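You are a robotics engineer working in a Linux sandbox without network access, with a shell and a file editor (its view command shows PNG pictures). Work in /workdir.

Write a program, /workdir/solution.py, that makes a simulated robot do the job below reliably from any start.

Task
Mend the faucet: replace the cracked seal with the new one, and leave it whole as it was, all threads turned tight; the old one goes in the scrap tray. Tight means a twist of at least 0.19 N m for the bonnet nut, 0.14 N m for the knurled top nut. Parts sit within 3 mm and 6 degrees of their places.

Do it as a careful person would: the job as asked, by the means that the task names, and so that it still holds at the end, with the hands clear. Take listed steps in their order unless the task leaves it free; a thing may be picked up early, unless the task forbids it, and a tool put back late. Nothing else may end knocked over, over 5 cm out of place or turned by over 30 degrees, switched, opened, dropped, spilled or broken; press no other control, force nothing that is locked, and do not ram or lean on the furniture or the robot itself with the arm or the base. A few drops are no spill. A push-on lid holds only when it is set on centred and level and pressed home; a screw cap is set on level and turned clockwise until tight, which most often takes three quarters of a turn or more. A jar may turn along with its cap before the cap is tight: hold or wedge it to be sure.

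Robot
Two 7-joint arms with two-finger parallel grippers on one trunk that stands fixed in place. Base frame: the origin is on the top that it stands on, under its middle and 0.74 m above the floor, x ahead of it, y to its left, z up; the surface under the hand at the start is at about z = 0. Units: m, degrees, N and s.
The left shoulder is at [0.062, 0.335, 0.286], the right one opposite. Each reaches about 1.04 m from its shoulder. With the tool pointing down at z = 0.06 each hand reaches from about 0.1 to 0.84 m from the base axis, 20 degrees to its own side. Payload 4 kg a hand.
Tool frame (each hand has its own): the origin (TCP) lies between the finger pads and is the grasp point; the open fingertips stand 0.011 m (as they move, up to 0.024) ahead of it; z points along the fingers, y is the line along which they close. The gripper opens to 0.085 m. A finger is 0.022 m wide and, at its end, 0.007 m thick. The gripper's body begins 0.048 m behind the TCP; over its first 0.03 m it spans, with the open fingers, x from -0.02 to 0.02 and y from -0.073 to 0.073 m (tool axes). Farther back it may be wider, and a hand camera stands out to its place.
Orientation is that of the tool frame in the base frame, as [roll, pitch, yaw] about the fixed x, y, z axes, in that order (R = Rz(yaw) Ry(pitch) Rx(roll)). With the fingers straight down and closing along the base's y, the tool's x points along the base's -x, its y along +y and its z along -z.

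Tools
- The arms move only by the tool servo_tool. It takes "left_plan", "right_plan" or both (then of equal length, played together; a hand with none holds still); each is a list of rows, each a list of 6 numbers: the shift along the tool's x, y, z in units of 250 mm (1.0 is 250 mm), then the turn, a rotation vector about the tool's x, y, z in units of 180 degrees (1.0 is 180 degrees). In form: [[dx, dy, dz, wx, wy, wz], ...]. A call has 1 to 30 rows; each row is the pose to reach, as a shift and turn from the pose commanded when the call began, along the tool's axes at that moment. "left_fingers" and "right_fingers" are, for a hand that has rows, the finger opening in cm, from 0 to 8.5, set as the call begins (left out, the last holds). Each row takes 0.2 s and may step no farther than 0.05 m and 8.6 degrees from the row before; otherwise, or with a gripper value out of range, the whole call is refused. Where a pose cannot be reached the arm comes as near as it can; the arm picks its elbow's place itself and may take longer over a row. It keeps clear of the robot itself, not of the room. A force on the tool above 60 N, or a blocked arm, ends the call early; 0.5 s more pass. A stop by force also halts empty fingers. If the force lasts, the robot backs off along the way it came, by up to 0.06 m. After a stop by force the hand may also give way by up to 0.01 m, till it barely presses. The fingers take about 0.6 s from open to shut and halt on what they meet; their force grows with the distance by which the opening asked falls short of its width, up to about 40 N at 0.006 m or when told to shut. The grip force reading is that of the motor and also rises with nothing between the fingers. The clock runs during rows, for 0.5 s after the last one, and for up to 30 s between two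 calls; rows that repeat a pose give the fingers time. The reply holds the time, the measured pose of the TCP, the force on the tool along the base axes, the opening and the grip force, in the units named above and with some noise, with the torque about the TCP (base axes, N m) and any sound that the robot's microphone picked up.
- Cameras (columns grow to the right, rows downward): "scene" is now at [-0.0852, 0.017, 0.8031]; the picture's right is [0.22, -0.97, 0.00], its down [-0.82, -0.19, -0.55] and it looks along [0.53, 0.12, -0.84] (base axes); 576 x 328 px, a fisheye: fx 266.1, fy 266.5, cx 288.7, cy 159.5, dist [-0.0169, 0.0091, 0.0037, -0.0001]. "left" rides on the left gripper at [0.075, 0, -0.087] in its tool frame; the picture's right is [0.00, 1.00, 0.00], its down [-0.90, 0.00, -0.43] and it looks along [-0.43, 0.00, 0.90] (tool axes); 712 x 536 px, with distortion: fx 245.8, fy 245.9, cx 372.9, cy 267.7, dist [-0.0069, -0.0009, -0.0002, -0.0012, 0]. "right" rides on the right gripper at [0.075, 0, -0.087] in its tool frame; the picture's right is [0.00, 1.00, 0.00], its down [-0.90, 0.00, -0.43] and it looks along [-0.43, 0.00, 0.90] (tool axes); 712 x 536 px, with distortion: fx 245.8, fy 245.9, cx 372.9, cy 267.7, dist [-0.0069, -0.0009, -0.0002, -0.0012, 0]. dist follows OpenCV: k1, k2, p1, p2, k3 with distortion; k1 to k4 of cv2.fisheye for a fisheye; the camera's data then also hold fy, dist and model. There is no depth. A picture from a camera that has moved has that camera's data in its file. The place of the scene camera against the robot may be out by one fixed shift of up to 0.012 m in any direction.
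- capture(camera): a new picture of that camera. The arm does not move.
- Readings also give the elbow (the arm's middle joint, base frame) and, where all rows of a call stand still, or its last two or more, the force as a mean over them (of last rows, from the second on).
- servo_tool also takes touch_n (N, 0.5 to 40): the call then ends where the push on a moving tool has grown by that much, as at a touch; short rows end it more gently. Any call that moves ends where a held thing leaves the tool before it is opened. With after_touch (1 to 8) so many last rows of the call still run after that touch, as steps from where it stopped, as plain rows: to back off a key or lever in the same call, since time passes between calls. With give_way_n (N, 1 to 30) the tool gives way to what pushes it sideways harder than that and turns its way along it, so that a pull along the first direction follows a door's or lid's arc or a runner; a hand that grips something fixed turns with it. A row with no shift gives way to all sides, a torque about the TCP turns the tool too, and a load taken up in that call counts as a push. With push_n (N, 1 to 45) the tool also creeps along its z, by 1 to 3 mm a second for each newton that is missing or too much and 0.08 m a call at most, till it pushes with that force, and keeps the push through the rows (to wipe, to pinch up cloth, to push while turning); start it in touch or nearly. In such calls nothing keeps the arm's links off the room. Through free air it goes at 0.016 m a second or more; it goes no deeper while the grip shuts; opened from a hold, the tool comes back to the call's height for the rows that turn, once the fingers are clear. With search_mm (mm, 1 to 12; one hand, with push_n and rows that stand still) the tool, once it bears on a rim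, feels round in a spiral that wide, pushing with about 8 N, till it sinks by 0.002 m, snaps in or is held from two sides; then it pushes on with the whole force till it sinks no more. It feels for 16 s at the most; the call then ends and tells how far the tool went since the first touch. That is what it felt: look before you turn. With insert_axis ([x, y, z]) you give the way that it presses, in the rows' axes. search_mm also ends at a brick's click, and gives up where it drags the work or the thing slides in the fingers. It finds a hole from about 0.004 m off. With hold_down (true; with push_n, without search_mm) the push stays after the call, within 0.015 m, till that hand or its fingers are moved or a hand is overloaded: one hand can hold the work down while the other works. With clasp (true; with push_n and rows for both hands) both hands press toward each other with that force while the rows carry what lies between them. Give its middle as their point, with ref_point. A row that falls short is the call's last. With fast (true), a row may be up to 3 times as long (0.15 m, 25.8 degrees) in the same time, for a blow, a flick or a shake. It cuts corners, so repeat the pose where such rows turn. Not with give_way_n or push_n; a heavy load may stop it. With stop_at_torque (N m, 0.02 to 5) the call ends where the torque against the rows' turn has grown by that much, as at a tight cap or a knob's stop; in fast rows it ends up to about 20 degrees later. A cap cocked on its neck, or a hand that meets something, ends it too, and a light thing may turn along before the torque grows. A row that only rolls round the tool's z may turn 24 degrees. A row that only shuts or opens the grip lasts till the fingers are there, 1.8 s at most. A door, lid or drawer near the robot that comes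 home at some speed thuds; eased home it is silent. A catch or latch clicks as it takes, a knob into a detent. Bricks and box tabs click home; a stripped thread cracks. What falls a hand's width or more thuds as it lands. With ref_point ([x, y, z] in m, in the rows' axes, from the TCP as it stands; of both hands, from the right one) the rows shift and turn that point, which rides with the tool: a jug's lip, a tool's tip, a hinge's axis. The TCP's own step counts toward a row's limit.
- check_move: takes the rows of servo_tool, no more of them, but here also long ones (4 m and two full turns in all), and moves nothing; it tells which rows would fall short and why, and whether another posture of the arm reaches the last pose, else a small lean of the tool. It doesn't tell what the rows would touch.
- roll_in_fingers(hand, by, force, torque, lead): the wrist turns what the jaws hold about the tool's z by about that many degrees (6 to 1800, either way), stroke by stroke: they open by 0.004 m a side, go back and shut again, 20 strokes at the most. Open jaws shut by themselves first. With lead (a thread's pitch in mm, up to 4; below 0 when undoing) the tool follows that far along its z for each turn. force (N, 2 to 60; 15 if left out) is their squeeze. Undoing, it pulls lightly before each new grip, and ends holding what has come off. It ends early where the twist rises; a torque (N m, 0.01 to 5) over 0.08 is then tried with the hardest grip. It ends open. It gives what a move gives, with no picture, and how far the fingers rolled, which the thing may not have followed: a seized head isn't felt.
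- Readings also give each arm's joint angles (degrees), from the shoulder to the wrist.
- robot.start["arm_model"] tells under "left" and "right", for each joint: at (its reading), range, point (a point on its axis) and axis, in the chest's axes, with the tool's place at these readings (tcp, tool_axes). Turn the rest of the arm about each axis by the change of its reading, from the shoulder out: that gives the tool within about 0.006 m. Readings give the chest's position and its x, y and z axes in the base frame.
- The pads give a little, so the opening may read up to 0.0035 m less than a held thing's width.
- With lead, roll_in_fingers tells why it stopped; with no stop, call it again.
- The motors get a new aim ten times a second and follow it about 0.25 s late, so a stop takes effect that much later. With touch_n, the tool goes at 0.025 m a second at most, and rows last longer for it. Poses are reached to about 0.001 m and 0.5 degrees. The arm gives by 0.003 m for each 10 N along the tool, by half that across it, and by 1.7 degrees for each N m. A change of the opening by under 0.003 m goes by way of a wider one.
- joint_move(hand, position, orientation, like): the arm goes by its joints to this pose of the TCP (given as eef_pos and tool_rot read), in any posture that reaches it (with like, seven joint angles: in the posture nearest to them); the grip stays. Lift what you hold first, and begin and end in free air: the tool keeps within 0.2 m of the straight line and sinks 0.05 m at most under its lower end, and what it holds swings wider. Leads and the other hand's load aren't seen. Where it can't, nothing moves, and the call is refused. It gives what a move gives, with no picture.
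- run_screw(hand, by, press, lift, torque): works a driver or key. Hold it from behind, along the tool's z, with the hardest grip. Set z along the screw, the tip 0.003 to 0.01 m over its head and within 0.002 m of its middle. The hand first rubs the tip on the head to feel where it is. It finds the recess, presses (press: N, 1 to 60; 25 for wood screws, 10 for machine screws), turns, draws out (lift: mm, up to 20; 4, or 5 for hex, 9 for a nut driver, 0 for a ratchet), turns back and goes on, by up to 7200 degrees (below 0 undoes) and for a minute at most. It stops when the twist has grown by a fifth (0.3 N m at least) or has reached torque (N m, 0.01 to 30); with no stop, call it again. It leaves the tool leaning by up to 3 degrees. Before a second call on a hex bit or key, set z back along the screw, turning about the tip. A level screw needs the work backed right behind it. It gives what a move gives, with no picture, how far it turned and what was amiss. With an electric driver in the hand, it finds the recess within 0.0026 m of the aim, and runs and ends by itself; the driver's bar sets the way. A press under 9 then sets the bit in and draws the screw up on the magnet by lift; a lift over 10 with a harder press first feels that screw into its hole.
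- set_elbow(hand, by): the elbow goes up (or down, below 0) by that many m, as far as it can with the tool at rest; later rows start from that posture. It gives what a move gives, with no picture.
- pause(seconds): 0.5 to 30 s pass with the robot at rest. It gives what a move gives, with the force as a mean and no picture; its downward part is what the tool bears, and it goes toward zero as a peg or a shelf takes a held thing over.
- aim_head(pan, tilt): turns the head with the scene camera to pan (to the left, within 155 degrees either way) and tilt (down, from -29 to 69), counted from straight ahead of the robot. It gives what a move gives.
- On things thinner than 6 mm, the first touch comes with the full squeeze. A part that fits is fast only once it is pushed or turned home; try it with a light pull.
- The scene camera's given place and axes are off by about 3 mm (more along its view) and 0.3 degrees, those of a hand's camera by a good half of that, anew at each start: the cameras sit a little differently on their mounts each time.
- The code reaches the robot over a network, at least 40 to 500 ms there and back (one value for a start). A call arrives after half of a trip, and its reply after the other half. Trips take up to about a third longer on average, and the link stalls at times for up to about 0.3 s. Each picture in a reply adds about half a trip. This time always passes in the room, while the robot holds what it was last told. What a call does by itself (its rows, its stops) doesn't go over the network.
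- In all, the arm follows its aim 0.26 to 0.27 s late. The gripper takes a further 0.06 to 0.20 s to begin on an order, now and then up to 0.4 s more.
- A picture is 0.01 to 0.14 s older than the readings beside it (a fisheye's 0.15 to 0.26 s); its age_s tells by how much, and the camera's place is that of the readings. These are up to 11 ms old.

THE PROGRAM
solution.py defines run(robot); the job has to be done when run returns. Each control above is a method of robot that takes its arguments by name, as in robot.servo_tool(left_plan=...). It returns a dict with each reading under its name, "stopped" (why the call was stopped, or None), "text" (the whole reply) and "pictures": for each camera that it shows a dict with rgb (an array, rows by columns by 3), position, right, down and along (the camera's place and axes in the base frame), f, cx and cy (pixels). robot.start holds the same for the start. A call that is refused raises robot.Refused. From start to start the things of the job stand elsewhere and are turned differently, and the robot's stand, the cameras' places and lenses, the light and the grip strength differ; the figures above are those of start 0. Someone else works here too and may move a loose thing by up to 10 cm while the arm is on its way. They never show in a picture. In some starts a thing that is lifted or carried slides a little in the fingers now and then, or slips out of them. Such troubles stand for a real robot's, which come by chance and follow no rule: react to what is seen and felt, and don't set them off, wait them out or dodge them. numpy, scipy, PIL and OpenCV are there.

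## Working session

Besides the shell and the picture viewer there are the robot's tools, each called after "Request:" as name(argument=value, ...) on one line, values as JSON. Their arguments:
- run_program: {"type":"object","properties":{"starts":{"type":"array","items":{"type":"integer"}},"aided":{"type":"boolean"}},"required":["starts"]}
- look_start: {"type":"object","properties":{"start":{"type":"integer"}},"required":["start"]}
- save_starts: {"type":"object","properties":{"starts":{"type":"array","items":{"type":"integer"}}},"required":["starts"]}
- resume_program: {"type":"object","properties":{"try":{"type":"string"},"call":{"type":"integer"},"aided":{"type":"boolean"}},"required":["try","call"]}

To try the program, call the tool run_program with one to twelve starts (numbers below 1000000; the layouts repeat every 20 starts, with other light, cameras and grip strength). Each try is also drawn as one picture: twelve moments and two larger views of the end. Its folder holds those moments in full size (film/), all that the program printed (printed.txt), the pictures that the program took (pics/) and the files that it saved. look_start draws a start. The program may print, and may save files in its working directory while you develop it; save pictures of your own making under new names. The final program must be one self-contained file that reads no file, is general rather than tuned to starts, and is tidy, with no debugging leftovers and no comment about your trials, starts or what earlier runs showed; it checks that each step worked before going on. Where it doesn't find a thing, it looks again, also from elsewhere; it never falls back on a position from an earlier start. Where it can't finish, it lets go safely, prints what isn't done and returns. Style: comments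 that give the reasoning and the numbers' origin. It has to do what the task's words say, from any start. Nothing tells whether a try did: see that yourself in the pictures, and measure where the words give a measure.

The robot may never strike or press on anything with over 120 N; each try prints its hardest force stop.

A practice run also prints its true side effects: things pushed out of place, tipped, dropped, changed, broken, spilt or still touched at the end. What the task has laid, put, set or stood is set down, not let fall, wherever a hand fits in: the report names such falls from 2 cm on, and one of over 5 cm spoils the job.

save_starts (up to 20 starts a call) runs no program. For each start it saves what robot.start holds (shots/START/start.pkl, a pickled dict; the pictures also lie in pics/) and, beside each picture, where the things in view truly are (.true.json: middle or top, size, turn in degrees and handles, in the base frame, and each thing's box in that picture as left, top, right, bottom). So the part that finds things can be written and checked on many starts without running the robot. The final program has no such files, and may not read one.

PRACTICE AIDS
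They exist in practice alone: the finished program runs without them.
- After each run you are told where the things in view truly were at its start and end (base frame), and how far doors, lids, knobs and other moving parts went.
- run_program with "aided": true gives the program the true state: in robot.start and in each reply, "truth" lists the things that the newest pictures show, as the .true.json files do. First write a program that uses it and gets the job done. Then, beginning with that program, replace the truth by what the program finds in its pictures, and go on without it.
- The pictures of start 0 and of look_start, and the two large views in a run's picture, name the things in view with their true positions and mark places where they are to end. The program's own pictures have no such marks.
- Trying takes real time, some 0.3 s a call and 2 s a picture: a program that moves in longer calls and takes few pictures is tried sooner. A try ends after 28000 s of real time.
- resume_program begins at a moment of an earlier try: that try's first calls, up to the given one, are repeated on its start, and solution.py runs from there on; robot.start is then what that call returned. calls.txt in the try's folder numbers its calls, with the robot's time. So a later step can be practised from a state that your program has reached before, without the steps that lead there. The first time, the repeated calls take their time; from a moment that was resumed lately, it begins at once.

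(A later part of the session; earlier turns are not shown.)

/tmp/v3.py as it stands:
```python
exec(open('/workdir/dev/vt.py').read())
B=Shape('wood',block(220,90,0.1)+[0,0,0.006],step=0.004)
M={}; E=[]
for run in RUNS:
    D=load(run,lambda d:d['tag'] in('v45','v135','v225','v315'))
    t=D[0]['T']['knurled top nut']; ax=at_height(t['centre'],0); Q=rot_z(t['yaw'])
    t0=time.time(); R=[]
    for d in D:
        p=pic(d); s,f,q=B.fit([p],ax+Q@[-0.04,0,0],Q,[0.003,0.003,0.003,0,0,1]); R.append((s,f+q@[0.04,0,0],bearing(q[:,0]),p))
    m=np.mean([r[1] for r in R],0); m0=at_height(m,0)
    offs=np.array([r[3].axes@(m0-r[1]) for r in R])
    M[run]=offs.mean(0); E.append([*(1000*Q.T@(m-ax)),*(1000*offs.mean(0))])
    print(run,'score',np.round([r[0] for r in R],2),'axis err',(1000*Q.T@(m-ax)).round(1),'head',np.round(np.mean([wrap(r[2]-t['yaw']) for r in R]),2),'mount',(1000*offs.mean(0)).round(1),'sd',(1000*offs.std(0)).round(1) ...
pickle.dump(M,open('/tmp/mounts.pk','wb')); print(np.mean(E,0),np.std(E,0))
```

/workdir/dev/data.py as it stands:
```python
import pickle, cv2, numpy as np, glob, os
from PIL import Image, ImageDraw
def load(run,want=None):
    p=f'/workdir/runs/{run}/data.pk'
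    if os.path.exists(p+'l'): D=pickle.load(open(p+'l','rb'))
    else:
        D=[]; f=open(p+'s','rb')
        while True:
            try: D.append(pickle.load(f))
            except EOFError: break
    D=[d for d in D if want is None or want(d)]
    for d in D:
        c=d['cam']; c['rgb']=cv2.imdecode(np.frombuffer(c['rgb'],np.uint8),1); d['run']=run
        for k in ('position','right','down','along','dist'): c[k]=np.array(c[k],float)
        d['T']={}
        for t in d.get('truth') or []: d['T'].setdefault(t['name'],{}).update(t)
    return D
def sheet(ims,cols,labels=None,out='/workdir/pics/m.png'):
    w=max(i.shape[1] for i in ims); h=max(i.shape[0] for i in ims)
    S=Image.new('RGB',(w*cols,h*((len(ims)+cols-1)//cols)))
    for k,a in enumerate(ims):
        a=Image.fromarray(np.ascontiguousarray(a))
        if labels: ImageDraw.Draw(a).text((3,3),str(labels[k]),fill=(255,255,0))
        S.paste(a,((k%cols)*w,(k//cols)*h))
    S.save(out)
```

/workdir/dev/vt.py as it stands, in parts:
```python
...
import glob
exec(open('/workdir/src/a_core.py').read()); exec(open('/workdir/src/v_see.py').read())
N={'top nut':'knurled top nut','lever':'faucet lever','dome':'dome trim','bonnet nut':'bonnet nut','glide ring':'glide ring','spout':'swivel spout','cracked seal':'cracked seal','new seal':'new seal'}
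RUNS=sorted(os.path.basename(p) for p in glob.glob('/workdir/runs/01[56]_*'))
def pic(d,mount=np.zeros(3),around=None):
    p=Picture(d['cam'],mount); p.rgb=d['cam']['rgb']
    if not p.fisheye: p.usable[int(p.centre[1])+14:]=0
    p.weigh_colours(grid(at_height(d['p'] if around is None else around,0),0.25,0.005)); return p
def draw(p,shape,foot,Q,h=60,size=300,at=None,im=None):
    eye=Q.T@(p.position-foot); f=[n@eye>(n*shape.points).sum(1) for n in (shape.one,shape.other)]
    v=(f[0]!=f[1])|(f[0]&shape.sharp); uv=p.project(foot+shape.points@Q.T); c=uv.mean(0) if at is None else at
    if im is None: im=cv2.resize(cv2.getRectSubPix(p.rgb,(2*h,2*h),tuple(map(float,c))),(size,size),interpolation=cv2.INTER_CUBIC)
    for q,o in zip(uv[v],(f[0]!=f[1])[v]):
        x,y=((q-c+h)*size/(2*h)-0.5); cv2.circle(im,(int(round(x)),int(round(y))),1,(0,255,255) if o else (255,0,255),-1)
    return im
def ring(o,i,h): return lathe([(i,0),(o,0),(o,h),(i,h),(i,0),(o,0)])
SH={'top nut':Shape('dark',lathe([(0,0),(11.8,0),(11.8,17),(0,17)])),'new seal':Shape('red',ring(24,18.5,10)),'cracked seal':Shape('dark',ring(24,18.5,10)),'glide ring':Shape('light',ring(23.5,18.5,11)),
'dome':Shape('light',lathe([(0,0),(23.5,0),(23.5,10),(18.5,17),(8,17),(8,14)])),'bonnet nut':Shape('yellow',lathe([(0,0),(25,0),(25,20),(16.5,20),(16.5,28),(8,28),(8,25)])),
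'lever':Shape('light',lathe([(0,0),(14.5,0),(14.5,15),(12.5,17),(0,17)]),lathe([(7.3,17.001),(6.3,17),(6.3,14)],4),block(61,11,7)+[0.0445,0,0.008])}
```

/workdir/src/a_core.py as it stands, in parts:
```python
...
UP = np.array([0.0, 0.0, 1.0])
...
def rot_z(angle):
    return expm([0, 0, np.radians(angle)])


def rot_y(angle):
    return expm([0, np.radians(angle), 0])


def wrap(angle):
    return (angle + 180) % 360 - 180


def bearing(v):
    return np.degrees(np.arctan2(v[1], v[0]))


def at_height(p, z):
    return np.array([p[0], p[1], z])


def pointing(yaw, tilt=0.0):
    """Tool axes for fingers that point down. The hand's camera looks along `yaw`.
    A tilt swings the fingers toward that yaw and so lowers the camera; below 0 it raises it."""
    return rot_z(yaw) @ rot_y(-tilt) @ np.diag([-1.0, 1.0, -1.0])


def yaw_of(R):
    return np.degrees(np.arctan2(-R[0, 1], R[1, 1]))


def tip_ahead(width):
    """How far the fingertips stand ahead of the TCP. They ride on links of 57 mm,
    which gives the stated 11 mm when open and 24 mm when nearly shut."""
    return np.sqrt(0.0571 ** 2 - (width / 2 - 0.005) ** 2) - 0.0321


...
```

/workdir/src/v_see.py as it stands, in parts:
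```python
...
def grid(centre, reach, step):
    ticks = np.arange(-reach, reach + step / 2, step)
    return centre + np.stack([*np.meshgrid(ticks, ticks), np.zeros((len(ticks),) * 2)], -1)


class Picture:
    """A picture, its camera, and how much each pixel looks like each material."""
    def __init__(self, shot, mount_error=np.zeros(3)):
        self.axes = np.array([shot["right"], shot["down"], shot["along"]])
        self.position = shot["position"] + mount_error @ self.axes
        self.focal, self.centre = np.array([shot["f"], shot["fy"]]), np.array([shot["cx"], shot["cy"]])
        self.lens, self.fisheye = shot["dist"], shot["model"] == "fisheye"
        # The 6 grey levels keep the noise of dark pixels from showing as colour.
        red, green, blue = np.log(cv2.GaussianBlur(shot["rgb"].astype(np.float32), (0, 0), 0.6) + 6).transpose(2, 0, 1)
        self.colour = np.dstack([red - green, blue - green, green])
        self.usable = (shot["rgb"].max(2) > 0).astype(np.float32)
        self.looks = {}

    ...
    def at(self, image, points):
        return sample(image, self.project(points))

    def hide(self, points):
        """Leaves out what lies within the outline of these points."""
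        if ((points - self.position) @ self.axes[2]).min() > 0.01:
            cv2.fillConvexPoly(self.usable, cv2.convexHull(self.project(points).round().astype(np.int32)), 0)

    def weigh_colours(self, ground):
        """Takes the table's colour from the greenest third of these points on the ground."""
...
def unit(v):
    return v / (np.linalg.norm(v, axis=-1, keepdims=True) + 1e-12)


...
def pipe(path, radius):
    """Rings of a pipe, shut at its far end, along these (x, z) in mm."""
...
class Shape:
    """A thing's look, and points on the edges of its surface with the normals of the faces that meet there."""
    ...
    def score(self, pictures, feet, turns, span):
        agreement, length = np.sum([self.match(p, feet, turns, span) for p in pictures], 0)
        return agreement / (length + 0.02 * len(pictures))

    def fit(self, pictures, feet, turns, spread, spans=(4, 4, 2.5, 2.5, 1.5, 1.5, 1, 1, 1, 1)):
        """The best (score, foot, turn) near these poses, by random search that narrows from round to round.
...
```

```bash
cd /tmp; sed -i 's/block(220,90,0.1)+\[0,0,0.006\]/block(220,90,6)/' v3.py; python3 v3.py | tail -1; cat > /tmp/v5.py <<'E'
exec(open('/workdir/dev/vt.py').read())
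M=pickle.load(open('/tmp/mounts.pk','rb'))
E={}
for run in RUNS:
    for d in load(run,lambda d:d['tag'] in('locate','parked','high over') and d['part'] in SH):
        t=d['T'].get(N[d['part']])
        if not t: continue
        f=at_height(t['centre'],0); Q=np.eye(3); lev=d['part']=='lever'
        if lev: Q=rot_z(t['yaw']+90); f=f-0.03*Q[:,0]
        p=pic(d,M[run]); p.usable[:]=1; s,g,q=SH[d['part']].fit([p],f,Q,[0.002,0.002,0,0,0,2*lev],(2.5,1.5,1,1,1,1))
        e=1000*rot_z(yaw_of(d['R'])).T@(g-f)
        E.setdefault((d['part'],d['tag']=='high over'),[]).append([e[0],e[1],wrap(bearing(q[:,0])-bearing(Q[:,0])),s])
for k,v in sorted(E.items()):
    v=np.array(v); print(k,len(v),'mean',v.mean(0).round(2),'sd',v.std(0).round(2),'max',abs(v[:,:3]).max(0).round(1),'min score',v[:,3].min().round(2))
E
time python3 /tmp/v5.py
```

```text
[0.22911339 0.11936289 0.52918139 0.34358678 0.55673976 0.85156107] [0.56602966 0.558585   2.08356137 1.49374971 0.80706854 2.24694873]
('bonnet nut', False) 28 mean [ 1.05 -0.11  0.    0.71] sd [0.67 0.71 0.   0.05] max [2.4 1.8 0. ] min score 0.58
('bonnet nut', True) 5 mean [ 1.74 -0.13  0.    0.74] sd [1.45 1.   0.   0.03] max [3.3 1.6 0. ] min score 0.68
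('cracked seal', False) 12 mean [ 0.08 -0.11  0.    0.89] sd [0.79 0.73 0.   0.14] max [1.5 1.2 0. ] min score 0.61
('cracked seal', True) 7 mean [-0.44 -0.53  0.    1.04] sd [0.5  0.6  0.   0.06] max [1.5 1.2 0. ] min score 0.94
('dome', False) 26 mean [0.9  0.01 0.   0.66] sd [0.74 0.66 0.   0.04] max [2.4 1.4 0. ] min score 0.6
('dome', True) 3 mean [ 0.75 -0.58  0.    0.83] sd [0.6  0.41 0.   0.05] max [1.4 1.1 0. ] min score 0.77
('glide ring', False) 30 mean [0.62 0.18 0.   0.95] sd [0.83 0.73 0.   0.13] max [2.1 1.6 0. ] min score 0.71
('glide ring', True) 7 mean [0.14 0.07 0.   1.2 ] sd [0.62 0.88 0.   0.09] max [1.3 1.5 0. ] min score 0.98
('lever', False) 25 mean [ 0.65 -0.08  0.05  0.76] sd [0.83 0.58 0.35 0.05] max [2.1 1.4 0.8] min score 0.58
('lever', True) 1 mean [-0.53  0.19 -0.47  0.89] sd [0. 0. 0. 0.] max [0.5 0.2 0.5] min score 0.89
('new seal', False) 24 mean [0.52 0.09 0.   1.28] sd [0.67 0.77 0.   0.05] max [1.9 1.8 0. ] min score 1.2
('new seal', True) 22 mean [ 0.53 -0.11  0.    1.34] sd [0.67 0.77 0.   0.03] max [2.  1.8 0. ] min score 1.29
('top nut', False) 25 mean [-0.95  0.04  0.    0.65] sd [0.86 0.56 0.   0.04] max [2.8 1.1 0. ] min score 0.56
('top nut', True) 1 mean [-1.58 -0.29  0.    0.75] sd [0. 0. 0. 0.] max [1.6 0.3 0. ] min score 0.75
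real	1m14.419s
user	1m13.802s
sys	0m0.780s
```

```bash
cd /workdir/src; python3 - <<'E'
s=open('v_see.py').read()
s=s.replace('''        self.focal, self.centre = np.array([shot["f"], shot["fy"]]), np.array([shot["cx"], shot["cy"]])
''','''        self.focal = np.array([shot["f"], shot["fy"]])
        self.centre = np.array([shot["cx"], shot["cy"]]) - 0.5  # counted from the first pixel's middle, not its corner
''')
open('v_see.py','w').write(s)
s=open('../dev/vt.py').read()
s=s.replace("    if not p.fisheye: p.usable[int(p.centre[1])+14:]=0\n","""    if not p.fisheye:
        for pts in hand_outlines(d['w']): p.hide(d['p']+pts@d['R'].T)
""")
s+='''
import itertools
def corners(*box): return np.array(list(itertools.product(*box)))
def hand_outlines(w):
    h=w/2; tip=tip_ahead(w)
    pad=corners((-0.012,0.012),(h-0.0005,h+0.009),(tip-0.04,tip+0.001))
    link=np.vstack([corners((-0.02,0.02),(h-0.002,h+0.026),(tip-0.038,)),corners((-0.02,0.02),(0.005,0.07),(-0.065,))])
    palm=corners((-0.03,0.034),(-0.045,0.045),(-0.065,-0.049))
    return [palm]+[x*[1,s,1] for x in (pad,link) for s in (1,-1)]
'''
open('../dev/vt.py','w').write(s)
E
cat > /tmp/v6.py <<'E'
exec(open('/workdir/dev/vt.py').read())
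M=pickle.load(open('/tmp/mounts.pk','rb'))
run='016_start43'
D=load(run,lambda d:(d['tag'],d['part']) in(('v45',None),('locate','dome'),('over post','new seal'),('over post','spout'),('over post','lever'),('before','spout')))
ims=[]
for d in D[:6]:
    p=pic(d,M[run]); im=p.rgb.copy(); im[...,2]=np.where(p.usable<0.5,im[...,2]//2+110,im[...,2]); ims.append(im[120:])
sheet(ims,2)
E
python3 /tmp/v3.py | tail -1; python3 /tmp/v6.py
```

```text
[ 0.36861386  0.12038946  0.1778623  -0.12804809  0.32693077  0.35294656] [0.57489603 0.55894417 1.9752365  1.48818282 0.82902813 2.14192251]
```

View /workdir/pics/m.png

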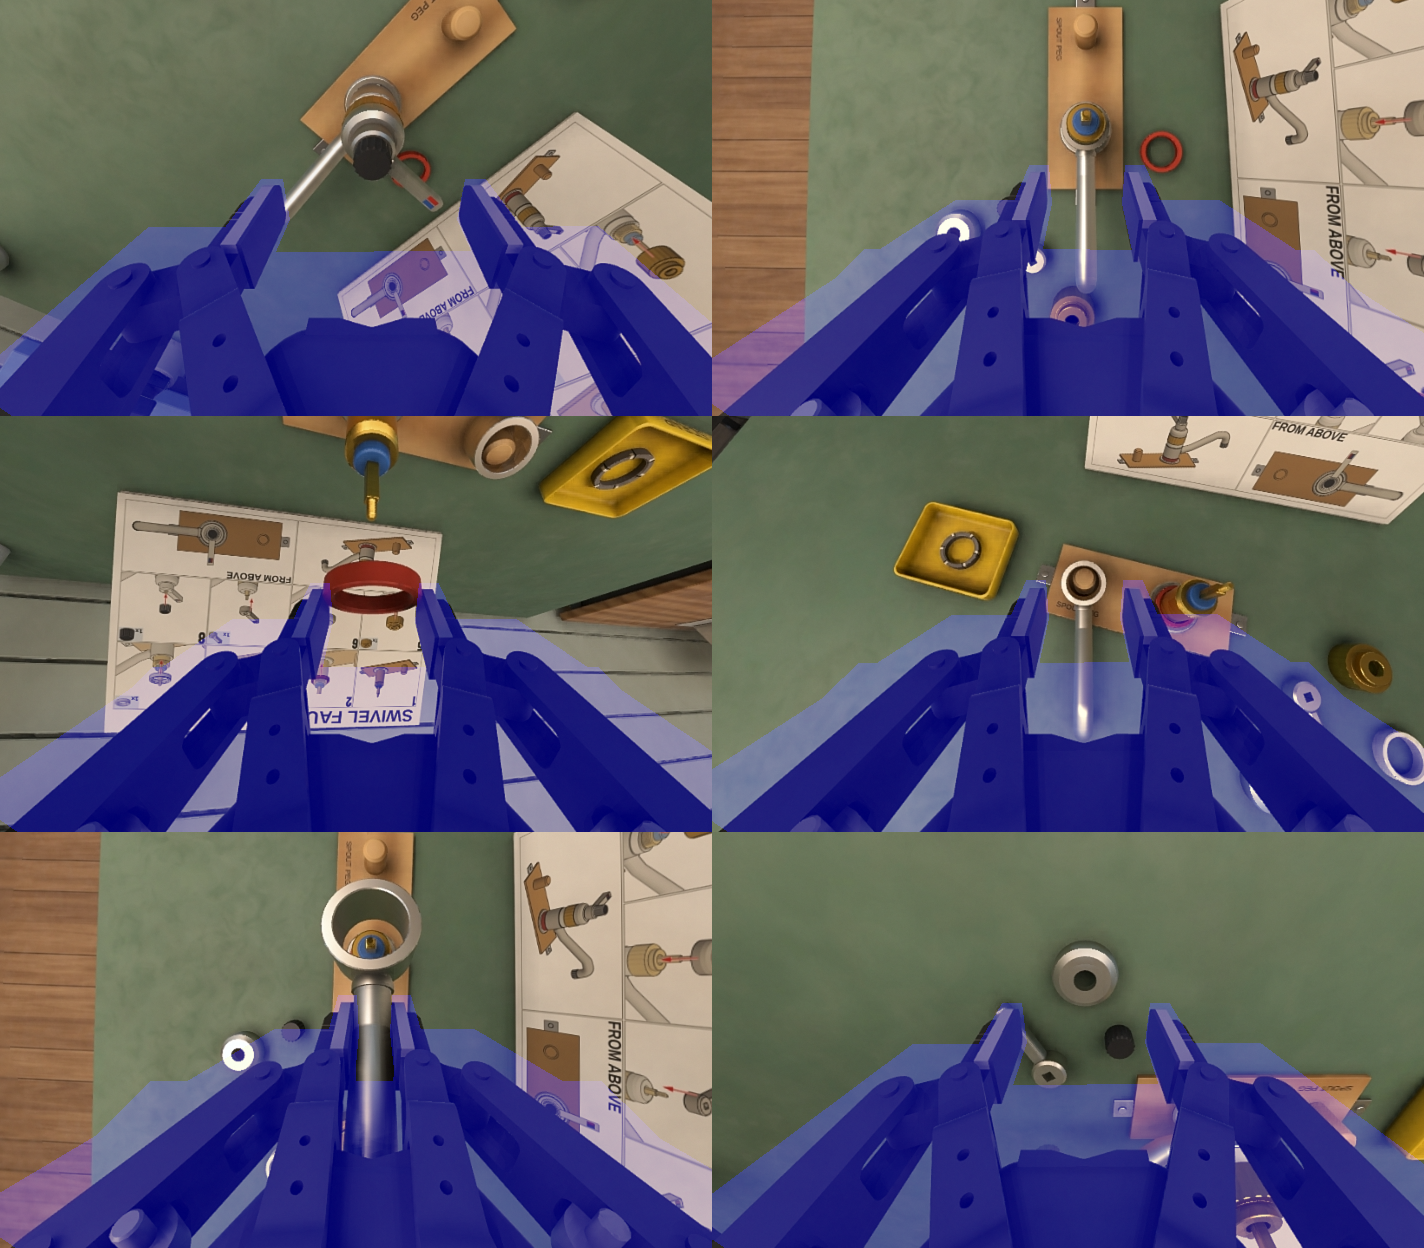

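```bash
cd /workdir/dev; python3 - <<'E'
s=open('vt.py').read()
s=s.replace("pad=corners((-0.012,0.012),(h-0.0005,h+0.009),(tip-0.04,tip+0.001))","pad=np.vstack([corners((-0.012,0.012),(h,h+0.009),(tip-0.04,tip+0.001)),corners((-0.012,0.012),(h+0.022,),(tip-0.022,))])")
s=s.replace("palm=corners((-0.03,0.034),(-0.045,0.045),(-0.065,-0.049))","palm=corners((-0.025,0.025),(-0.045,0.045),(-0.065,-0.049))")
s+='''
PATH=[(24,20),(36,20.5),(48,23),(60,29.5),(85,43.5),(112,59),(124,62),(136,59),(146,48),(150,34),(150,24)]
SH['spout']=Shape('light',ring(24,18.7,34),pipe(PATH,9.3))
def true_pose(d):
    t=d['T'].get(N[d['part']])
    if not t: return None
    c=np.array(t['centre']); name=d['part']
    if name=='lever': Q=rot_z(t['yaw']+90); return c-Q@[0.03,0,0.0085],Q
    if name=='spout': Q=rot_z(t['yaw'])@rot_y(t['tilt']); return c-Q@[0.0685,0,0.0365],Q
    return c-[0,0,t['size'][2]/2],np.eye(3)
'''
open('vt.py','w').write(s)
E
cat > /tmp/v7.py <<'E'
exec(open('/workdir/dev/vt.py').read())
M=pickle.load(open('/tmp/mounts.pk','rb'))
E={}; bad=[]
for run in RUNS[int(sys.argv[1])::2]:
    for d in load(run,lambda d:d['tag'] in('over post','drawn off','at tip') and d['part'] in SH):
        tp=true_pose(d)
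        if tp is None: continue
        f0=d['p']+d['R']@d['foot']; L=d['R']@pointing(0,d['tilt']).T
        Q=L@rot_z(180) if d['part']=='lever' or (d['part']=='spout' and d['tilt']>-15) else L
        p=Picture(d['cam'],M[run]); p.rgb=d['cam']['rgb']
        for pts in hand_outlines(d['w']): p.hide(d['p']+pts@d['R'].T)
        p.weigh_colours(grid(at_height(d['p'],0),0.25,0.005))
        F=f0-np.outer(np.arange(0,0.0151,0.001),UP)
        s,g,q=SH[d['part']].fit([p],F,np.array([Q]*len(F)),[0.001,0.001,0.001,0,0,0],(2.5,2.5,1.5,1.5,1,1))
        e=1000*L.T@(g-f0); et=1000*L.T@(tp[0]-f0)
        E.setdefault(d['part'],[]).append([*(e-et),s])
        if abs(e).max()>3.5 or abs(et).max()>2.5: print(run,d['tag'],d['part'],'seen',e.round(1),'true',et.round(1),round(s,2))
for k,v in sorted(E.items()):
    v=np.array(v); print(k,len(v),'median',np.median(v,0).round(2),'sd',v.std(0).round(2),'min score',v[:,3].min().round(2))
E
(python3 /tmp/v7.py 0 > /tmp/o0 & python3 /tmp/v7.py 1 > /tmp/o1; wait); cat /tmp/o0 /tmp/o1 | sed 's/  */ /g' | tail -70
```

```text
016_start35 drawn off dome seen [ 1.2 0.2 -13.8] true [ 0.1 0.1 -80.2] 0.16
016_start42 drawn off top nut seen [ 3.7 0.4 -4. ] true [ 0.8 -0.3 1.6] 0.76
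bonnet nut 15 median [ 2.14 0.03 -2.06 0.76] sd [0.71 0.71 0.88 0.04] min score 0.67
cracked seal 9 median [ 3.44 0.1 -0.91 0.67] sd [0.97 0.85 0.72 0.09] min score 0.48
dome 12 median [0.02 0.34 1.89 0.65] sd [ 0.97 0.63 17.82 0.14] min score 0.16
glide ring 15 median [ 0.84 -0.01 0.87 0.35] sd [1.77 1.11 0.85 0.07] min score 0.29
lever 12 median [ 2.98 -0.69 -1.5 0.63] sd [2.38 0.67 2.69 0.03] min score 0.55
new seal 18 median [ 3.57 0.13 -0.98 0.84] sd [0.94 0.84 0.58 0.04] min score 0.74
spout 25 median [ 2.31 -0.4 0.71 0.74] sd [ 4.58 0.6 11.07 0.08] min score 0.57
top nut 12 median [ 3.4 -0.09 -5.44 0.65] sd [1.14 1.15 1.47 0.07] min score 0.51
015_start21 drawn off top nut seen [ 2.8 -1.4 -4.8] true [ 0.6 -0.3 0.4] 0.58
015_start21 drawn off lever seen [ 4. 0.9 -2.6] true [ 0.1 0.7 -0.6] 0.61
015_start21 over post new seal seen [ 4. -1.2 -1.2] true [-0.1 -0.6 0.5] 0.84
015_start21 at tip new seal seen [ 4. -0.9 -1.8] true [-0.2 -0.5 -0.5] 0.87
015_start21 over post spout seen [3.4 0.1 3.6] true [-2.6 -0. 2.3] 0.75
015_start21 at tip spout seen [3.3 0.4 3.2] true [-2.6 0.3 3. ] 0.73
015_start23 drawn off top nut seen [ 2.8 -1.9 -5.8] true [ 0.2 -0.3 0.6] 0.67
015_start23 at tip new seal seen [ 4.4 -0.7 -0.7] true [ 1.2 -0.3 0.5] 0.85
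015_start23 over post spout seen [2.7 0.1 3.6] true [-2.4 0.1 2.6] 0.8
015_start23 at tip spout seen [3.2 0.5 3.6] true [-2. -0.8 1.8] 0.84
015_start25 drawn off top nut seen [ 3.9 -0.1 -3.8] true [0.4 0.6 0. ] 0.65
015_start25 over post new seal seen [ 3.7 -0.2 0.1] true [ 0.8 -0.4 0.3] 0.85
015_start25 at tip new seal seen [ 4.1 -0.5 -0.6] true [ 0.5 -0.4 0.3] 0.88
015_start25 over post spout seen [ 2.2 -0.3 3.7] true [-2.7 0.3 2.6] 0.81
015_start25 at tip spout seen [ 1.8 -0.1 3.8] true [-3.4 -0.5 2.3] 0.81
015_start33 drawn off top nut seen [ 3.4 -0.5 -8.1] true [-0.5 0.1 -1.4] 0.69
015_start33 over post spout seen [ 2.6 -0.9 3.3] true [-3. -0.3 1.9] 0.85
015_start33 at tip spout seen [ 2.4 -1.2 3.7] true [-3.3 -0.1 2.8] 0.84
015_start36 drawn off top nut seen [ 4. -0.9 -6.8] true [-0.2 -0.6 0.7] 0.63
015_start36 over post new seal seen [ 3.6 0.8 -1. ] true [-0.3 0.5 0.5] 0.87
015_start36 at tip new seal seen [ 3.9 0.6 -1.4] true [ 0.6 -0.3 -0.2] 0.86
015_start39 drawn off top nut seen [ 4.2 -1.5 -5.7] true [-0.4 0.2 2.3] 0.65
015_start39 drawn off cracked seal seen [ 3.7 0.5 -1.2] true [ 0.1 -0.2 0.2] 0.69
015_start39 over post new seal seen [ 4.2 0.2 -1.2] true [-0. -0.4 0.7] 0.78
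015_start39 at tip new seal seen [ 4.2 0.5 -0.9] true [ 0.2 -0.1 0.3] 0.8
015_start39 over post spout seen [2.6 0.8 3.9] true [-3. -0.7 3.3] 0.81
015_start39 at tip spout seen [2.5 0.5 3.5] true [-3.1 -0.3 2.8] 0.8
016_start26 drawn off top nut seen [ 3. -0.6 -7.4] true [-1.1 0.3 -1.9] 0.67
016_start28 drawn off top nut seen [ 5.2 -1.2 -6.1] true [ 1.3 -0.3 0.1] 0.55
016_start28 drawn off lever seen [ 4.6 0.1 -2.6] true [ 0.1 0.1 -0.2] 0.62
016_start28 over post new seal seen [ 4.7 -0.3 -1.7] true [ 0.4 -0.1 0.2] 0.8
016_start28 at tip new seal seen [ 4.3 -0.2 -1.2] true [0.4 0.3 0.1] 0.81
016_start31 drawn off top nut seen [ 4.4 -0.3 -5.3] true [0.1 0.3 0.3] 0.61
016_start31 drawn off lever seen [ 4. -0.9 -2.1] true [-0. -0.5 -0.8] 0.65
016_start31 over post spout seen [ 2.4 -0.9 -8.8] true [-11.4 -1.8 25.4] 0.55
016_start31 at tip spout seen [ 2.3 -0.9 -8.9] true [-11.4 -1.4 25.8] 0.55
016_start34 drawn off top nut seen [ 2.4 -0.4 -6.6] true [-1.1 -0.4 0.6] 0.72
016_start34 over post spout seen [ 2. -0.6 -2.4] true [-1.5 0.1 4.2] 0.84
016_start34 at tip spout seen [ 1.6 -0.6 -1.5] true [-2.1 0. 4.8] 0.83
016_start38 drawn off top nut seen [ 3. -1. -8.8] true [-1.3 0.2 -1.2] 0.69
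016_start38 over post new seal seen [ 4. -0.5 -0.6] true [0.4 0. 0.4] 0.84
016_start38 at tip new seal seen [ 3.5 -1. -0.5] true [1.2 0.1 0.1] 0.83
016_start38 over post spout seen [ -1.4 -1.9 -17.8] true [-12.2 -1.1 25. ] 0.54
016_start38 at tip spout seen [ -1.4 -1.2 -18.9] true [-11.8 -1.3 25.5] 0.52
016_start43 drawn off top nut seen [ 3. -0.4 -6.5] true [-0.1 -0.5 0.4] 0.67
016_start43 drawn off lever seen [-1.3 -0. 3.6] true [ 0.2 0.3 -0.5] 0.68
016_start43 over post spout seen [ -0.6 -3.2 -19.4] true [-10.8 -1.9 25. ] 0.57
016_start43 at tip spout seen [ -0.9 -2.9 -19. ] true [-10. -1.8 26.1] 0.6
016_start43 over post lever seen [ 4. 0. -1.6] true [ 0.2 -0.5 -0.9] 0.67
016_start43 at tip lever seen [ 4. -0.1 -1.4] true [-0.6 -0.2 -0.5] 0.64
016_start43 over post top nut seen [ 4. -0.1 -8.4] true [-0.8 -0.2 0.4] 0.72
016_start43 at tip top nut seen [ 2.7 -0.3 -6.6] true [-0.4 -0.1 0.5] 0.61
bonnet nut 18 median [ 1.56 0.1 -1.32 0.77] sd [0.76 0.6 0.68 0.05] min score 0.71
cracked seal 11 median [ 3.02 -0.17 -0.76 0.74] sd [0.79 0.86 0.51 0.04] min score 0.66
dome 18 median [-0.95 -0.2 1.73 0.64] sd [0.62 0.75 0.66 0.06] min score 0.53
glide ring 18 median [ 0.57 -0.15 0.32 0.38] sd [1.4 1.19 0.6 0.06] min score 0.31
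lever 14 median [ 3.45 0.02 -1.3 0.64] sd [2.47 0.66 2.63 0.04] min score 0.52
new seal 22 median [ 3.51 -0.22 -1.23 0.84] sd [0.79 0.68 0.43 0.03] min score 0.78
spout 29 median [ 5.13 -0.23 0.63 0.8 ] sd [ 3.68 0.8 16.94 0.11] min score 0.52
top nut 14 median [ 3.95 -0.69 -6.78 0.66] sd [0.72 0.56 1.24 0.05] min score 0.55
```

```bash
cat > /tmp/v7.py <<'E'
exec(open('/workdir/dev/vt.py').read())
M=pickle.load(open('/tmp/mounts.pk','rb'))
E={}; bad=[]
for run in RUNS[int(sys.argv[1])::2]:
    ref=None
    for d in load(run,lambda d:d['tag'] in('over post','drawn off','at tip','gripped','gripped on','lifted','near spot') and d['part'] in SH):
        tp=true_pose(d)
        if tp is None: continue
        f0=d['p']+d['R']@d['foot']; L=d['R']@pointing(0,d['tilt']).T
        Q=L@rot_z(180) if d['part']=='lever' or (d['part']=='spout' and d['tilt']>-15) else L
        p=Picture(d['cam'],M[run]); p.rgb=d['cam']['rgb']
        for pts in hand_outlines(d['w']): p.hide(d['p']+pts@d['R'].T)
        p.weigh_colours(grid(at_height(d['p'],0),0.25,0.005))
        dz=np.arange(-0.016,0.0061,0.0005); F=f0+np.outer(dz,UP)
        sc=SH[d['part']].score([p],F,np.array([Q]*len(F)),2.5); e=1000*dz[sc.argmax()]
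        et=1000*L.T@(tp[0]-f0)
        if d['tag'].startswith('gripped'): ref=e; continue
        if abs(et).max()<2.5: E.setdefault(d['part'],[]).append([e,e-ref,sc.max()])
        elif d['tag'] in('at tip','near spot','drawn off') : print(run,d['tag'],d['part'],'seen',e.round(1),(e-ref).round(1),'true',et.round(1),round(sc.max(),2))
for k,v in sorted(E.items()):
    v=np.array(v); print(k,len(v),'min',np.min(v,0).round(2),'max',v.max(0).round(2),'sd',v.std(0).round(2))
E
(python3 /tmp/v7.py 0 > /tmp/o0 & python3 /tmp/v7.py 1 > /tmp/o1; wait); cat /tmp/o0 /tmp/o1 | sed 's/  */ /g' | grep -v "spout.*true .-[23]\.\| 2[56]\." | tail -50
```

```text
015_start35 drawn off spout seen -9.5 -13.0 true [-1.5 -0. -9.7] 0.89
015_start35 at tip spout seen 3.0 3.0 true [-4.3 0.2 3.1] 0.82
015_start37 near spot top nut seen 3.5 4.5 true [ 0.3 -0.6 4.9] 0.58
015_start37 at tip spout seen 0.0 -0.5 true [-4.8 -0.4 2.2] 0.72
016_start32 at tip spout seen -16.0 -13.5 true [-12.3 -1.8 28.9] 0.72
016_start35 near spot lever seen 1.5 -1.0 true [-0.2 -0.8 -4.2] 0.54
016_start35 drawn off dome seen -12.5 -14.0 true [ 0.1 0.1 -80.2] 0.23
bonnet nut 28 min [-2.5 -3.5 0.66] max [3. 1.5 1.01] sd [1.52 1.36 0.08]
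cracked seal 20 min [ 0. -1. 0.63] max [2.5 3. 1.06] sd [0.72 1.27 0.12]
dome 22 min [-1. -1.5 0.72] max [3. 1.5 0.91] sd [0.98 0.64 0.05]
glide ring 28 min [ 0. -1. 0.4] max [3.5 1. 0.95] sd [0.94 0.65 0.2 ]
lever 23 min [-1. -2. 0.56] max [2.5 1. 0.88] sd [0.83 0.82 0.08]
new seal 27 min [-0.5 -1. 1.04] max [2. 0.5 1.19] sd [0.61 0.44 0.04]
spout 17 min [-14. -3.5 0.68] max [ 3.5 10. 1.07] sd [3.71 3.77 0.13]
top nut 23 min [-3. -1.5 0.57] max [2. 4.5 0.89] sd [1.3 1.36 0.09]
bonnet nut 33 min [-2.5 -3.5 0.78] max [5. 4. 1.01] sd [1.73 1.57 0.05]
cracked seal 30 min [-2.5 -4.5 0.82] max [3.5 2. 1.19] sd [1.2 1.51 0.08]
dome 33 min [-3. -2. 0.61] max [2.5 1. 0.9] sd [1.18 0.7 0.07]
glide ring 33 min [ 0. -1. 0.4] max [2.5 1.5 1.01] sd [0.75 0.59 0.2 ]
lever 27 min [-1.5 -3. 0.59] max [3. 4.5 0.93] sd [1.23 1.52 0.1 ]
new seal 37 min [ 0. -0.5 1.09] max [2.5 2. 1.39] sd [0.62 0.53 0.06]
spout 17 min [-3.5 -5. 0.62] max [3.5 0.5 1.13] sd [1.87 1.57 0.14]
top nut 27 min [-4.5 -2.5 0.58] max [5. 8. 0.93] sd [2.11 2.23 0.09]
```

```bash
cat > /tmp/v8.py <<'E'
exec(open('/workdir/dev/vt.py').read())
ims=[];lb=[]
seen=set()
for run in RUNS:
    k=int(run.split('start')[1])%20
    if k in seen: continue
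    seen.add(k)
    d=load(run,lambda d:d['tag']=='scene')[0]
    p=Picture(d['cam']); p.weigh_colours(grid(np.array([0.45,0,0]),0.3,0.01))
    G=grid(np.array([0.5,0,0]),0.75,0.006)
    rgb=p.at(d['cam']['rgb'],G); c=p.at(p.colour,G)
    bare=(np.hypot(c[...,0],c[...,1])<0.085)&(p.at(p.usable,G)>0.99)&(c[...,2]<0.45)
    m=ndimage.binary_opening(bare,iterations=3); lab,n=ndimage.label(m); big=lab==np.bincount(lab[m]).argmax()
    hull=cv2.convexHull(np.argwhere(big)[:,::-1].astype(np.int32))
    im=rgb.copy(); im[bare]=im[bare]*0.5+[0,0,120]; cv2.polylines(im,[hull],True,(255,255,0))
    ims.append(np.rot90(im[::-1],1)); lb.append(run[-2:])
sheet(ims,5,lb)
E
python3 /tmp/v8.py
```

```text
(no output)
```

View /workdir/pics/m.png

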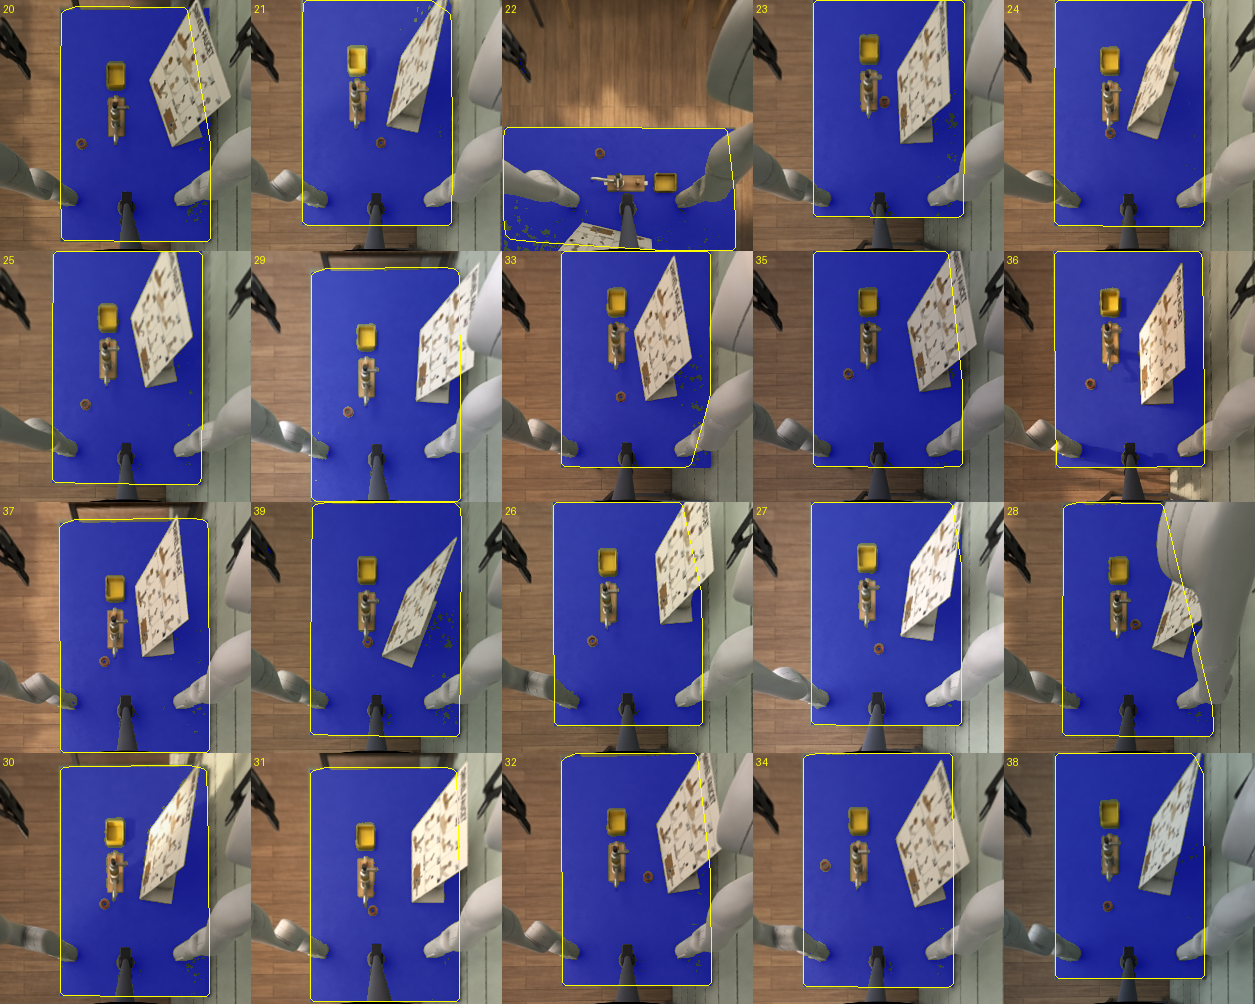

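```bash
cd /workdir/runs; cat 01[56]_*/log.txt | grep '!!' | sed 's/^c[0-9]* //; s/-\?[0-9][0-9.]*/N/g' | cut -c1-260 | sort | uniq -c | sort -rn | head -24; grep -h "stroke\|twist" 016_start43/log.txt | cut -c1-110 | tail -42
```

```text
    347 !! check_move every row is in reach
    253 !! check_move left hand would fall short: row N, N, N, N, N (row N: the arm would meet the robot's body; short by N m and N degrees; another posture of the arm reaches the last pose)
    171 !! check_move left hand would fall short: row N, N, N, N, N, N, N, N (row N: the arm would meet the robot's body; short by N m and N degrees; another posture of the arm reaches the last pose)
    150 !! check_move left hand would fall short: row N, N, N, N, N, N, N (row N: the arm would meet the robot's body; short by N m and N degrees; another posture of the arm reaches the last pose)
    144 !! check_move left hand would fall short: row N, N, N, N (row N: joint N, N at its end (N is at the shoulder); short by N m and N degrees; another posture of the arm reaches the last pose)
    141 !! check_move left hand would fall short: row N, N, N, N, N, N, N, N, N (row N: the arm would meet the robot's body; short by N m and N degrees; another posture of the arm reaches the last pose)
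    136 !! check_move left hand would fall short: row N, N, N (row N: joint N, N at its end (N is at the shoulder); short by N m and N degrees; another posture of the arm reaches the last pose)
    127 !! check_move left hand would fall short: row N, N, N, N, N, N (row N: the arm would meet the robot's body; short by N m and N degrees; another posture of the arm reaches the last pose)
    115 !! check_move left hand would fall short: row N, N, N, N (row N: the arm would meet the robot's body; short by N m and N degrees; another posture of the arm reaches the last pose)
     52 !! check_move left hand would fall short: row N, N, N, N, N (row N: joint N, N at its end (N is at the shoulder); short by N m and N degrees; another posture of the arm reaches the last pose)
     48 !! servo_tool left hand out of reach, approached as far as the arm can: row N (row N: joint N, N at its end (N is at the shoulder); short by N m and N degrees)
     45 !! check_move left hand would fall short: row N, N, N (row N: the arm would meet the robot's body; short by N m and N degrees; another posture of the arm reaches the last pose)
     24 !! set_elbow left hand out of reach, approached as far as the arm can: row N
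     24 !! check_move left hand would fall short: row N, N (row N: the arm would meet the robot's body; short by N m and N degrees; another posture of the arm reaches the last pose)
     22 !! check_move left hand would fall short: row N, N, N, N, N, N, N, N, N, N (row N: the arm would meet the robot's body; short by N m and N degrees; another posture of the arm reaches the last pose)
     22 !! check_move left hand would fall short: row N, N (row N: joint N, N at its end (N is at the shoulder); short by N m and N degrees; another posture of the arm reaches the last pose)
     17 !! check_move left hand would fall short: row N, N, N, N, N (row N: joint N at its end (N is at the shoulder); short by N m and N degrees; another posture of the arm reaches the last pose)
     15 !! check_move left hand would fall short: row N, N, N (row N: joint N at its end (N is at the shoulder); short by N m and N degrees; another posture of the arm reaches the last pose)
     12 !! check_move left hand would fall short: row N, N, N, N, N, N (row N: the arm would meet the other arm; short by N m and N degrees; another posture of the arm reaches the last pose)
      9 !! check_move left hand would fall short: row N (row N: the arm would meet the robot's body; short by N m and N degrees; another posture of the arm reaches the last pose)
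      8 !! check_move left hand would fall short: row N, N (row N: joint N at its end (N is at the shoulder); short by N m and N degrees; another posture of the arm reaches the last pose)
      6 !! check_move left hand would fall short: row N, N, N, N (row N: the arm would meet the other arm; short by N m and N degrees; another posture of the arm reaches the last pose)
      6 !! check_move left hand would fall short: row N, N, N, N (row N: joint N at its end (N is at the shoulder); short by N m and N degrees; another posture of the arm reaches the last pose)
      5 !! check_move left hand would fall short: row N, N, N (row N: the arm would meet the other arm; short by N m and N degrees; another posture of the arm reaches the last pose)
c393 t=642.0 first stroke None | p=[0.6506, 0.0589, 0.0979] F=[-3.5, -0.6, 1.3] T=[0.01, 0.0, 0.07] w=0.0498 J
c396 t=657.0 stroke 0 None | p=[0.6502, 0.0601, 0.0969] F=[0.0, -1.6, 0.2] T=[0.19, -0.11, -0.03] w=0.0483 J7=
c398 t=671.4 stroke 1 None | p=[0.6503, 0.0601, 0.0949] F=[-0.2, 0.6, 1.0] T=[-0.23, 0.08, 0.01] w=0.0498 J7=1
c400 t=686.2 stroke 2 None | p=[0.6503, 0.0602, 0.0933] F=[-0.7, -5.3, -0.4] T=[0.68, -0.3, -0.06] w=0.0486 J7
c402 t=700.7 stroke 3 None | p=[0.6505, 0.0599, 0.0923] F=[2.1, 0.1, 2.1] T=[-0.17, 0.15, 0.04] w=0.05 J7=158.
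c404 t=716.8 stroke 4 None | p=[0.6502, 0.0601, 0.09] F=[0.4, 0.0, 0.5] T=[0.06, -0.04, -0.01] w=0.0484 J7=158
c406 t=726.3 stroke 5 stopped in row 5 (left hand): the torque grew by the amount asked; the commanded pose is
c407 t=727.8 twist 0.13 | p=[0.6497, 0.0607, 0.0901] F=[0.0, -0.9, 0.3] T=[0.01, -0.03, 0.13] w=0.0497 J7=-128
c408 t=729.2 twist 0.22 | p=[0.6498, 0.0608, 0.0901] F=[0.4, 0.0, 0.3] T=[0.01, 0.01, 0.22] w=0.0497 J7=-124.9
c409 t=730.7 twist 0.3 | p=[0.6498, 0.0608, 0.09] F=[0.2, -0.4, -0.2] T=[0.01, 0.0, 0.3] w=0.0497 J7=-121.1 el
c410 t=732.2 twist 0.3 | p=[0.6498, 0.0608, 0.09] F=[0.1, -0.2, 0.6] T=[-0.02, 0.0, 0.3] w=0.0497 J7=-117.6 el
c411 t=733.6 twist 0.37 | p=[0.6499, 0.0608, 0.09] F=[-0.4, 0.4, 0.6] T=[0.0, 0.0, 0.37] w=0.0497 J7=-113.8 el
c412 t=735.1 twist 0.44 | p=[0.6499, 0.0609, 0.09] F=[1.1, -1.2, -0.6] T=[0.01, -0.04, 0.44] w=0.0497 J7=-110.
c494 t=827.0 first stroke None | p=[0.6497, 0.0606, 0.153] F=[1.5, 0.6, 1.0] T=[0.0, 0.03, 0.0] w=0.0235 J7=60
c497 t=842.6 stroke 0 None | p=[0.6505, 0.06, 0.151] F=[2.9, -0.5, 0.5] T=[-0.21, 0.02, 0.03] w=0.0235 J7=161.
c499 t=857.6 stroke 1 None | p=[0.65, 0.0602, 0.1507] F=[-0.1, -0.3, -0.5] T=[0.02, -0.01, 0.05] w=0.0238 J7=1
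c501 t=872.4 stroke 2 None | p=[0.6499, 0.0603, 0.1496] F=[0.3, -1.0, -0.4] T=[0.02, 0.0, 0.02] w=0.0242 J7=16
c503 t=887.5 stroke 3 None | p=[0.6503, 0.0602, 0.1485] F=[-0.8, 0.3, 0.6] T=[0.02, 0.02, -0.01] w=0.0233 J7=1
c505 t=902.3 stroke 4 None | p=[0.6499, 0.0603, 0.1472] F=[0.2, -1.1, -0.9] T=[-0.02, 0.03, -0.03] w=0.0243 J7
c507 t=911.9 stroke 5 stopped in row 6 (left hand): the torque grew by the amount asked; the commanded pose is
c508 t=913.4 twist 0.2 | p=[0.6497, 0.0608, 0.1473] F=[-1.3, 0.7, 1.2] T=[-0.07, 0.07, 0.2] w=0.0236 J7=-130.8
c509 t=914.9 twist 0.13 | p=[0.6497, 0.0608, 0.1473] F=[1.0, 2.7, -0.4] T=[-0.1, 0.12, 0.13] w=0.0236 J7=-127.
c510 t=916.3 twist 0.21 | p=[0.6498, 0.0608, 0.1472] F=[-2.1, 1.6, 0.3] T=[-0.08, 0.25, 0.21] w=0.0236 J7=-123
c511 t=917.8 twist 0.38 | p=[0.6499, 0.0605, 0.1473] F=[-2.3, 0.3, -0.2] T=[0.02, 0.12, 0.38] w=0.0236 J7=-119
```

```bash
cat > /tmp/v9.py <<'E'
exec(open('/workdir/dev/vt.py').read())
M=pickle.load(open('/tmp/mounts.pk','rb'))
S=[]
for run in RUNS[::4]:
    for d in load(run,lambda d:d['tag'] in('v45','v135','v225','v315') or (d['tag']=='before' and d['part'] in ('glide ring',))):
        t=d['T']['swivel spout'] if 'swivel spout' in d['T'] else None
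        if not t: continue
        ax=at_height(d['axis'],0.0192); Q=rot_z(t['yaw'])@rot_y(1.3)
        S.append((pic(d,M[run]),ax,Q))
path=np.array(PATH,float)
def tot(path,r=9.3):
    sh=Shape('light',pipe(path,r)); return np.mean([sh.score([p],f[None],Q[None],1.5)[0] for p,f,Q in S])
print(len(S),tot(path))
for it in range(3):
    for k in range(len(path)):
        t=unit(np.gradient(path,axis=0))[k]; n=np.array([-t[1],t[0]]); c=[]
        for e in (0,-2,-1,-0.5,0.5,1,2):
            q=path.copy(); q[k]+=e*n; c.append(q)
        path=c[int(np.argmax([tot(x) for x in c]))]
    print(path.round(1).tolist(),tot(path))
print([round(tot(path,r),3) for r in (8,8.5,9,9.5,10)])
sh=Shape('light',pipe(path,9))
sheet([draw(p,sh,f,Q,110,440) for p,f,Q in S[:6]],3)
E
time python3 /tmp/v9.py
```

```text
29 0.9546472368013387
[[23.9, 22.0], [35.9, 22.5], [47.4, 24.9], [59.1, 31.3], [84.1, 45.3], [111.6, 59.9], [124.0, 62.5], [136.3, 59.4], [145.6, 47.8], [149.0, 33.8], [152.0, 24.2]] 1.0180284535443154
[[23.9, 23.0], [35.8, 23.5], [47.1, 25.9], [59.1, 31.3], [84.3, 44.8], [111.6, 59.9], [124.0, 62.5], [136.3, 59.4], [144.7, 47.3], [149.0, 33.8], [152.0, 24.2]] 1.0268766223592412
[[23.9, 22.5], [35.8, 23.5], [47.1, 25.9], [59.1, 31.3], [84.3, 44.8], [111.6, 59.9], [124.0, 63.5], [136.3, 59.4], [144.7, 47.3], [149.0, 33.8], [152.0, 24.2]] 1.0304984099306405
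[np.float64(0.828), np.float64(0.955), np.float64(1.024), np.float64(1.02), np.float64(0.94)]
real	1m34.342s
user	1m31.829s
sys	0m1.231s
```

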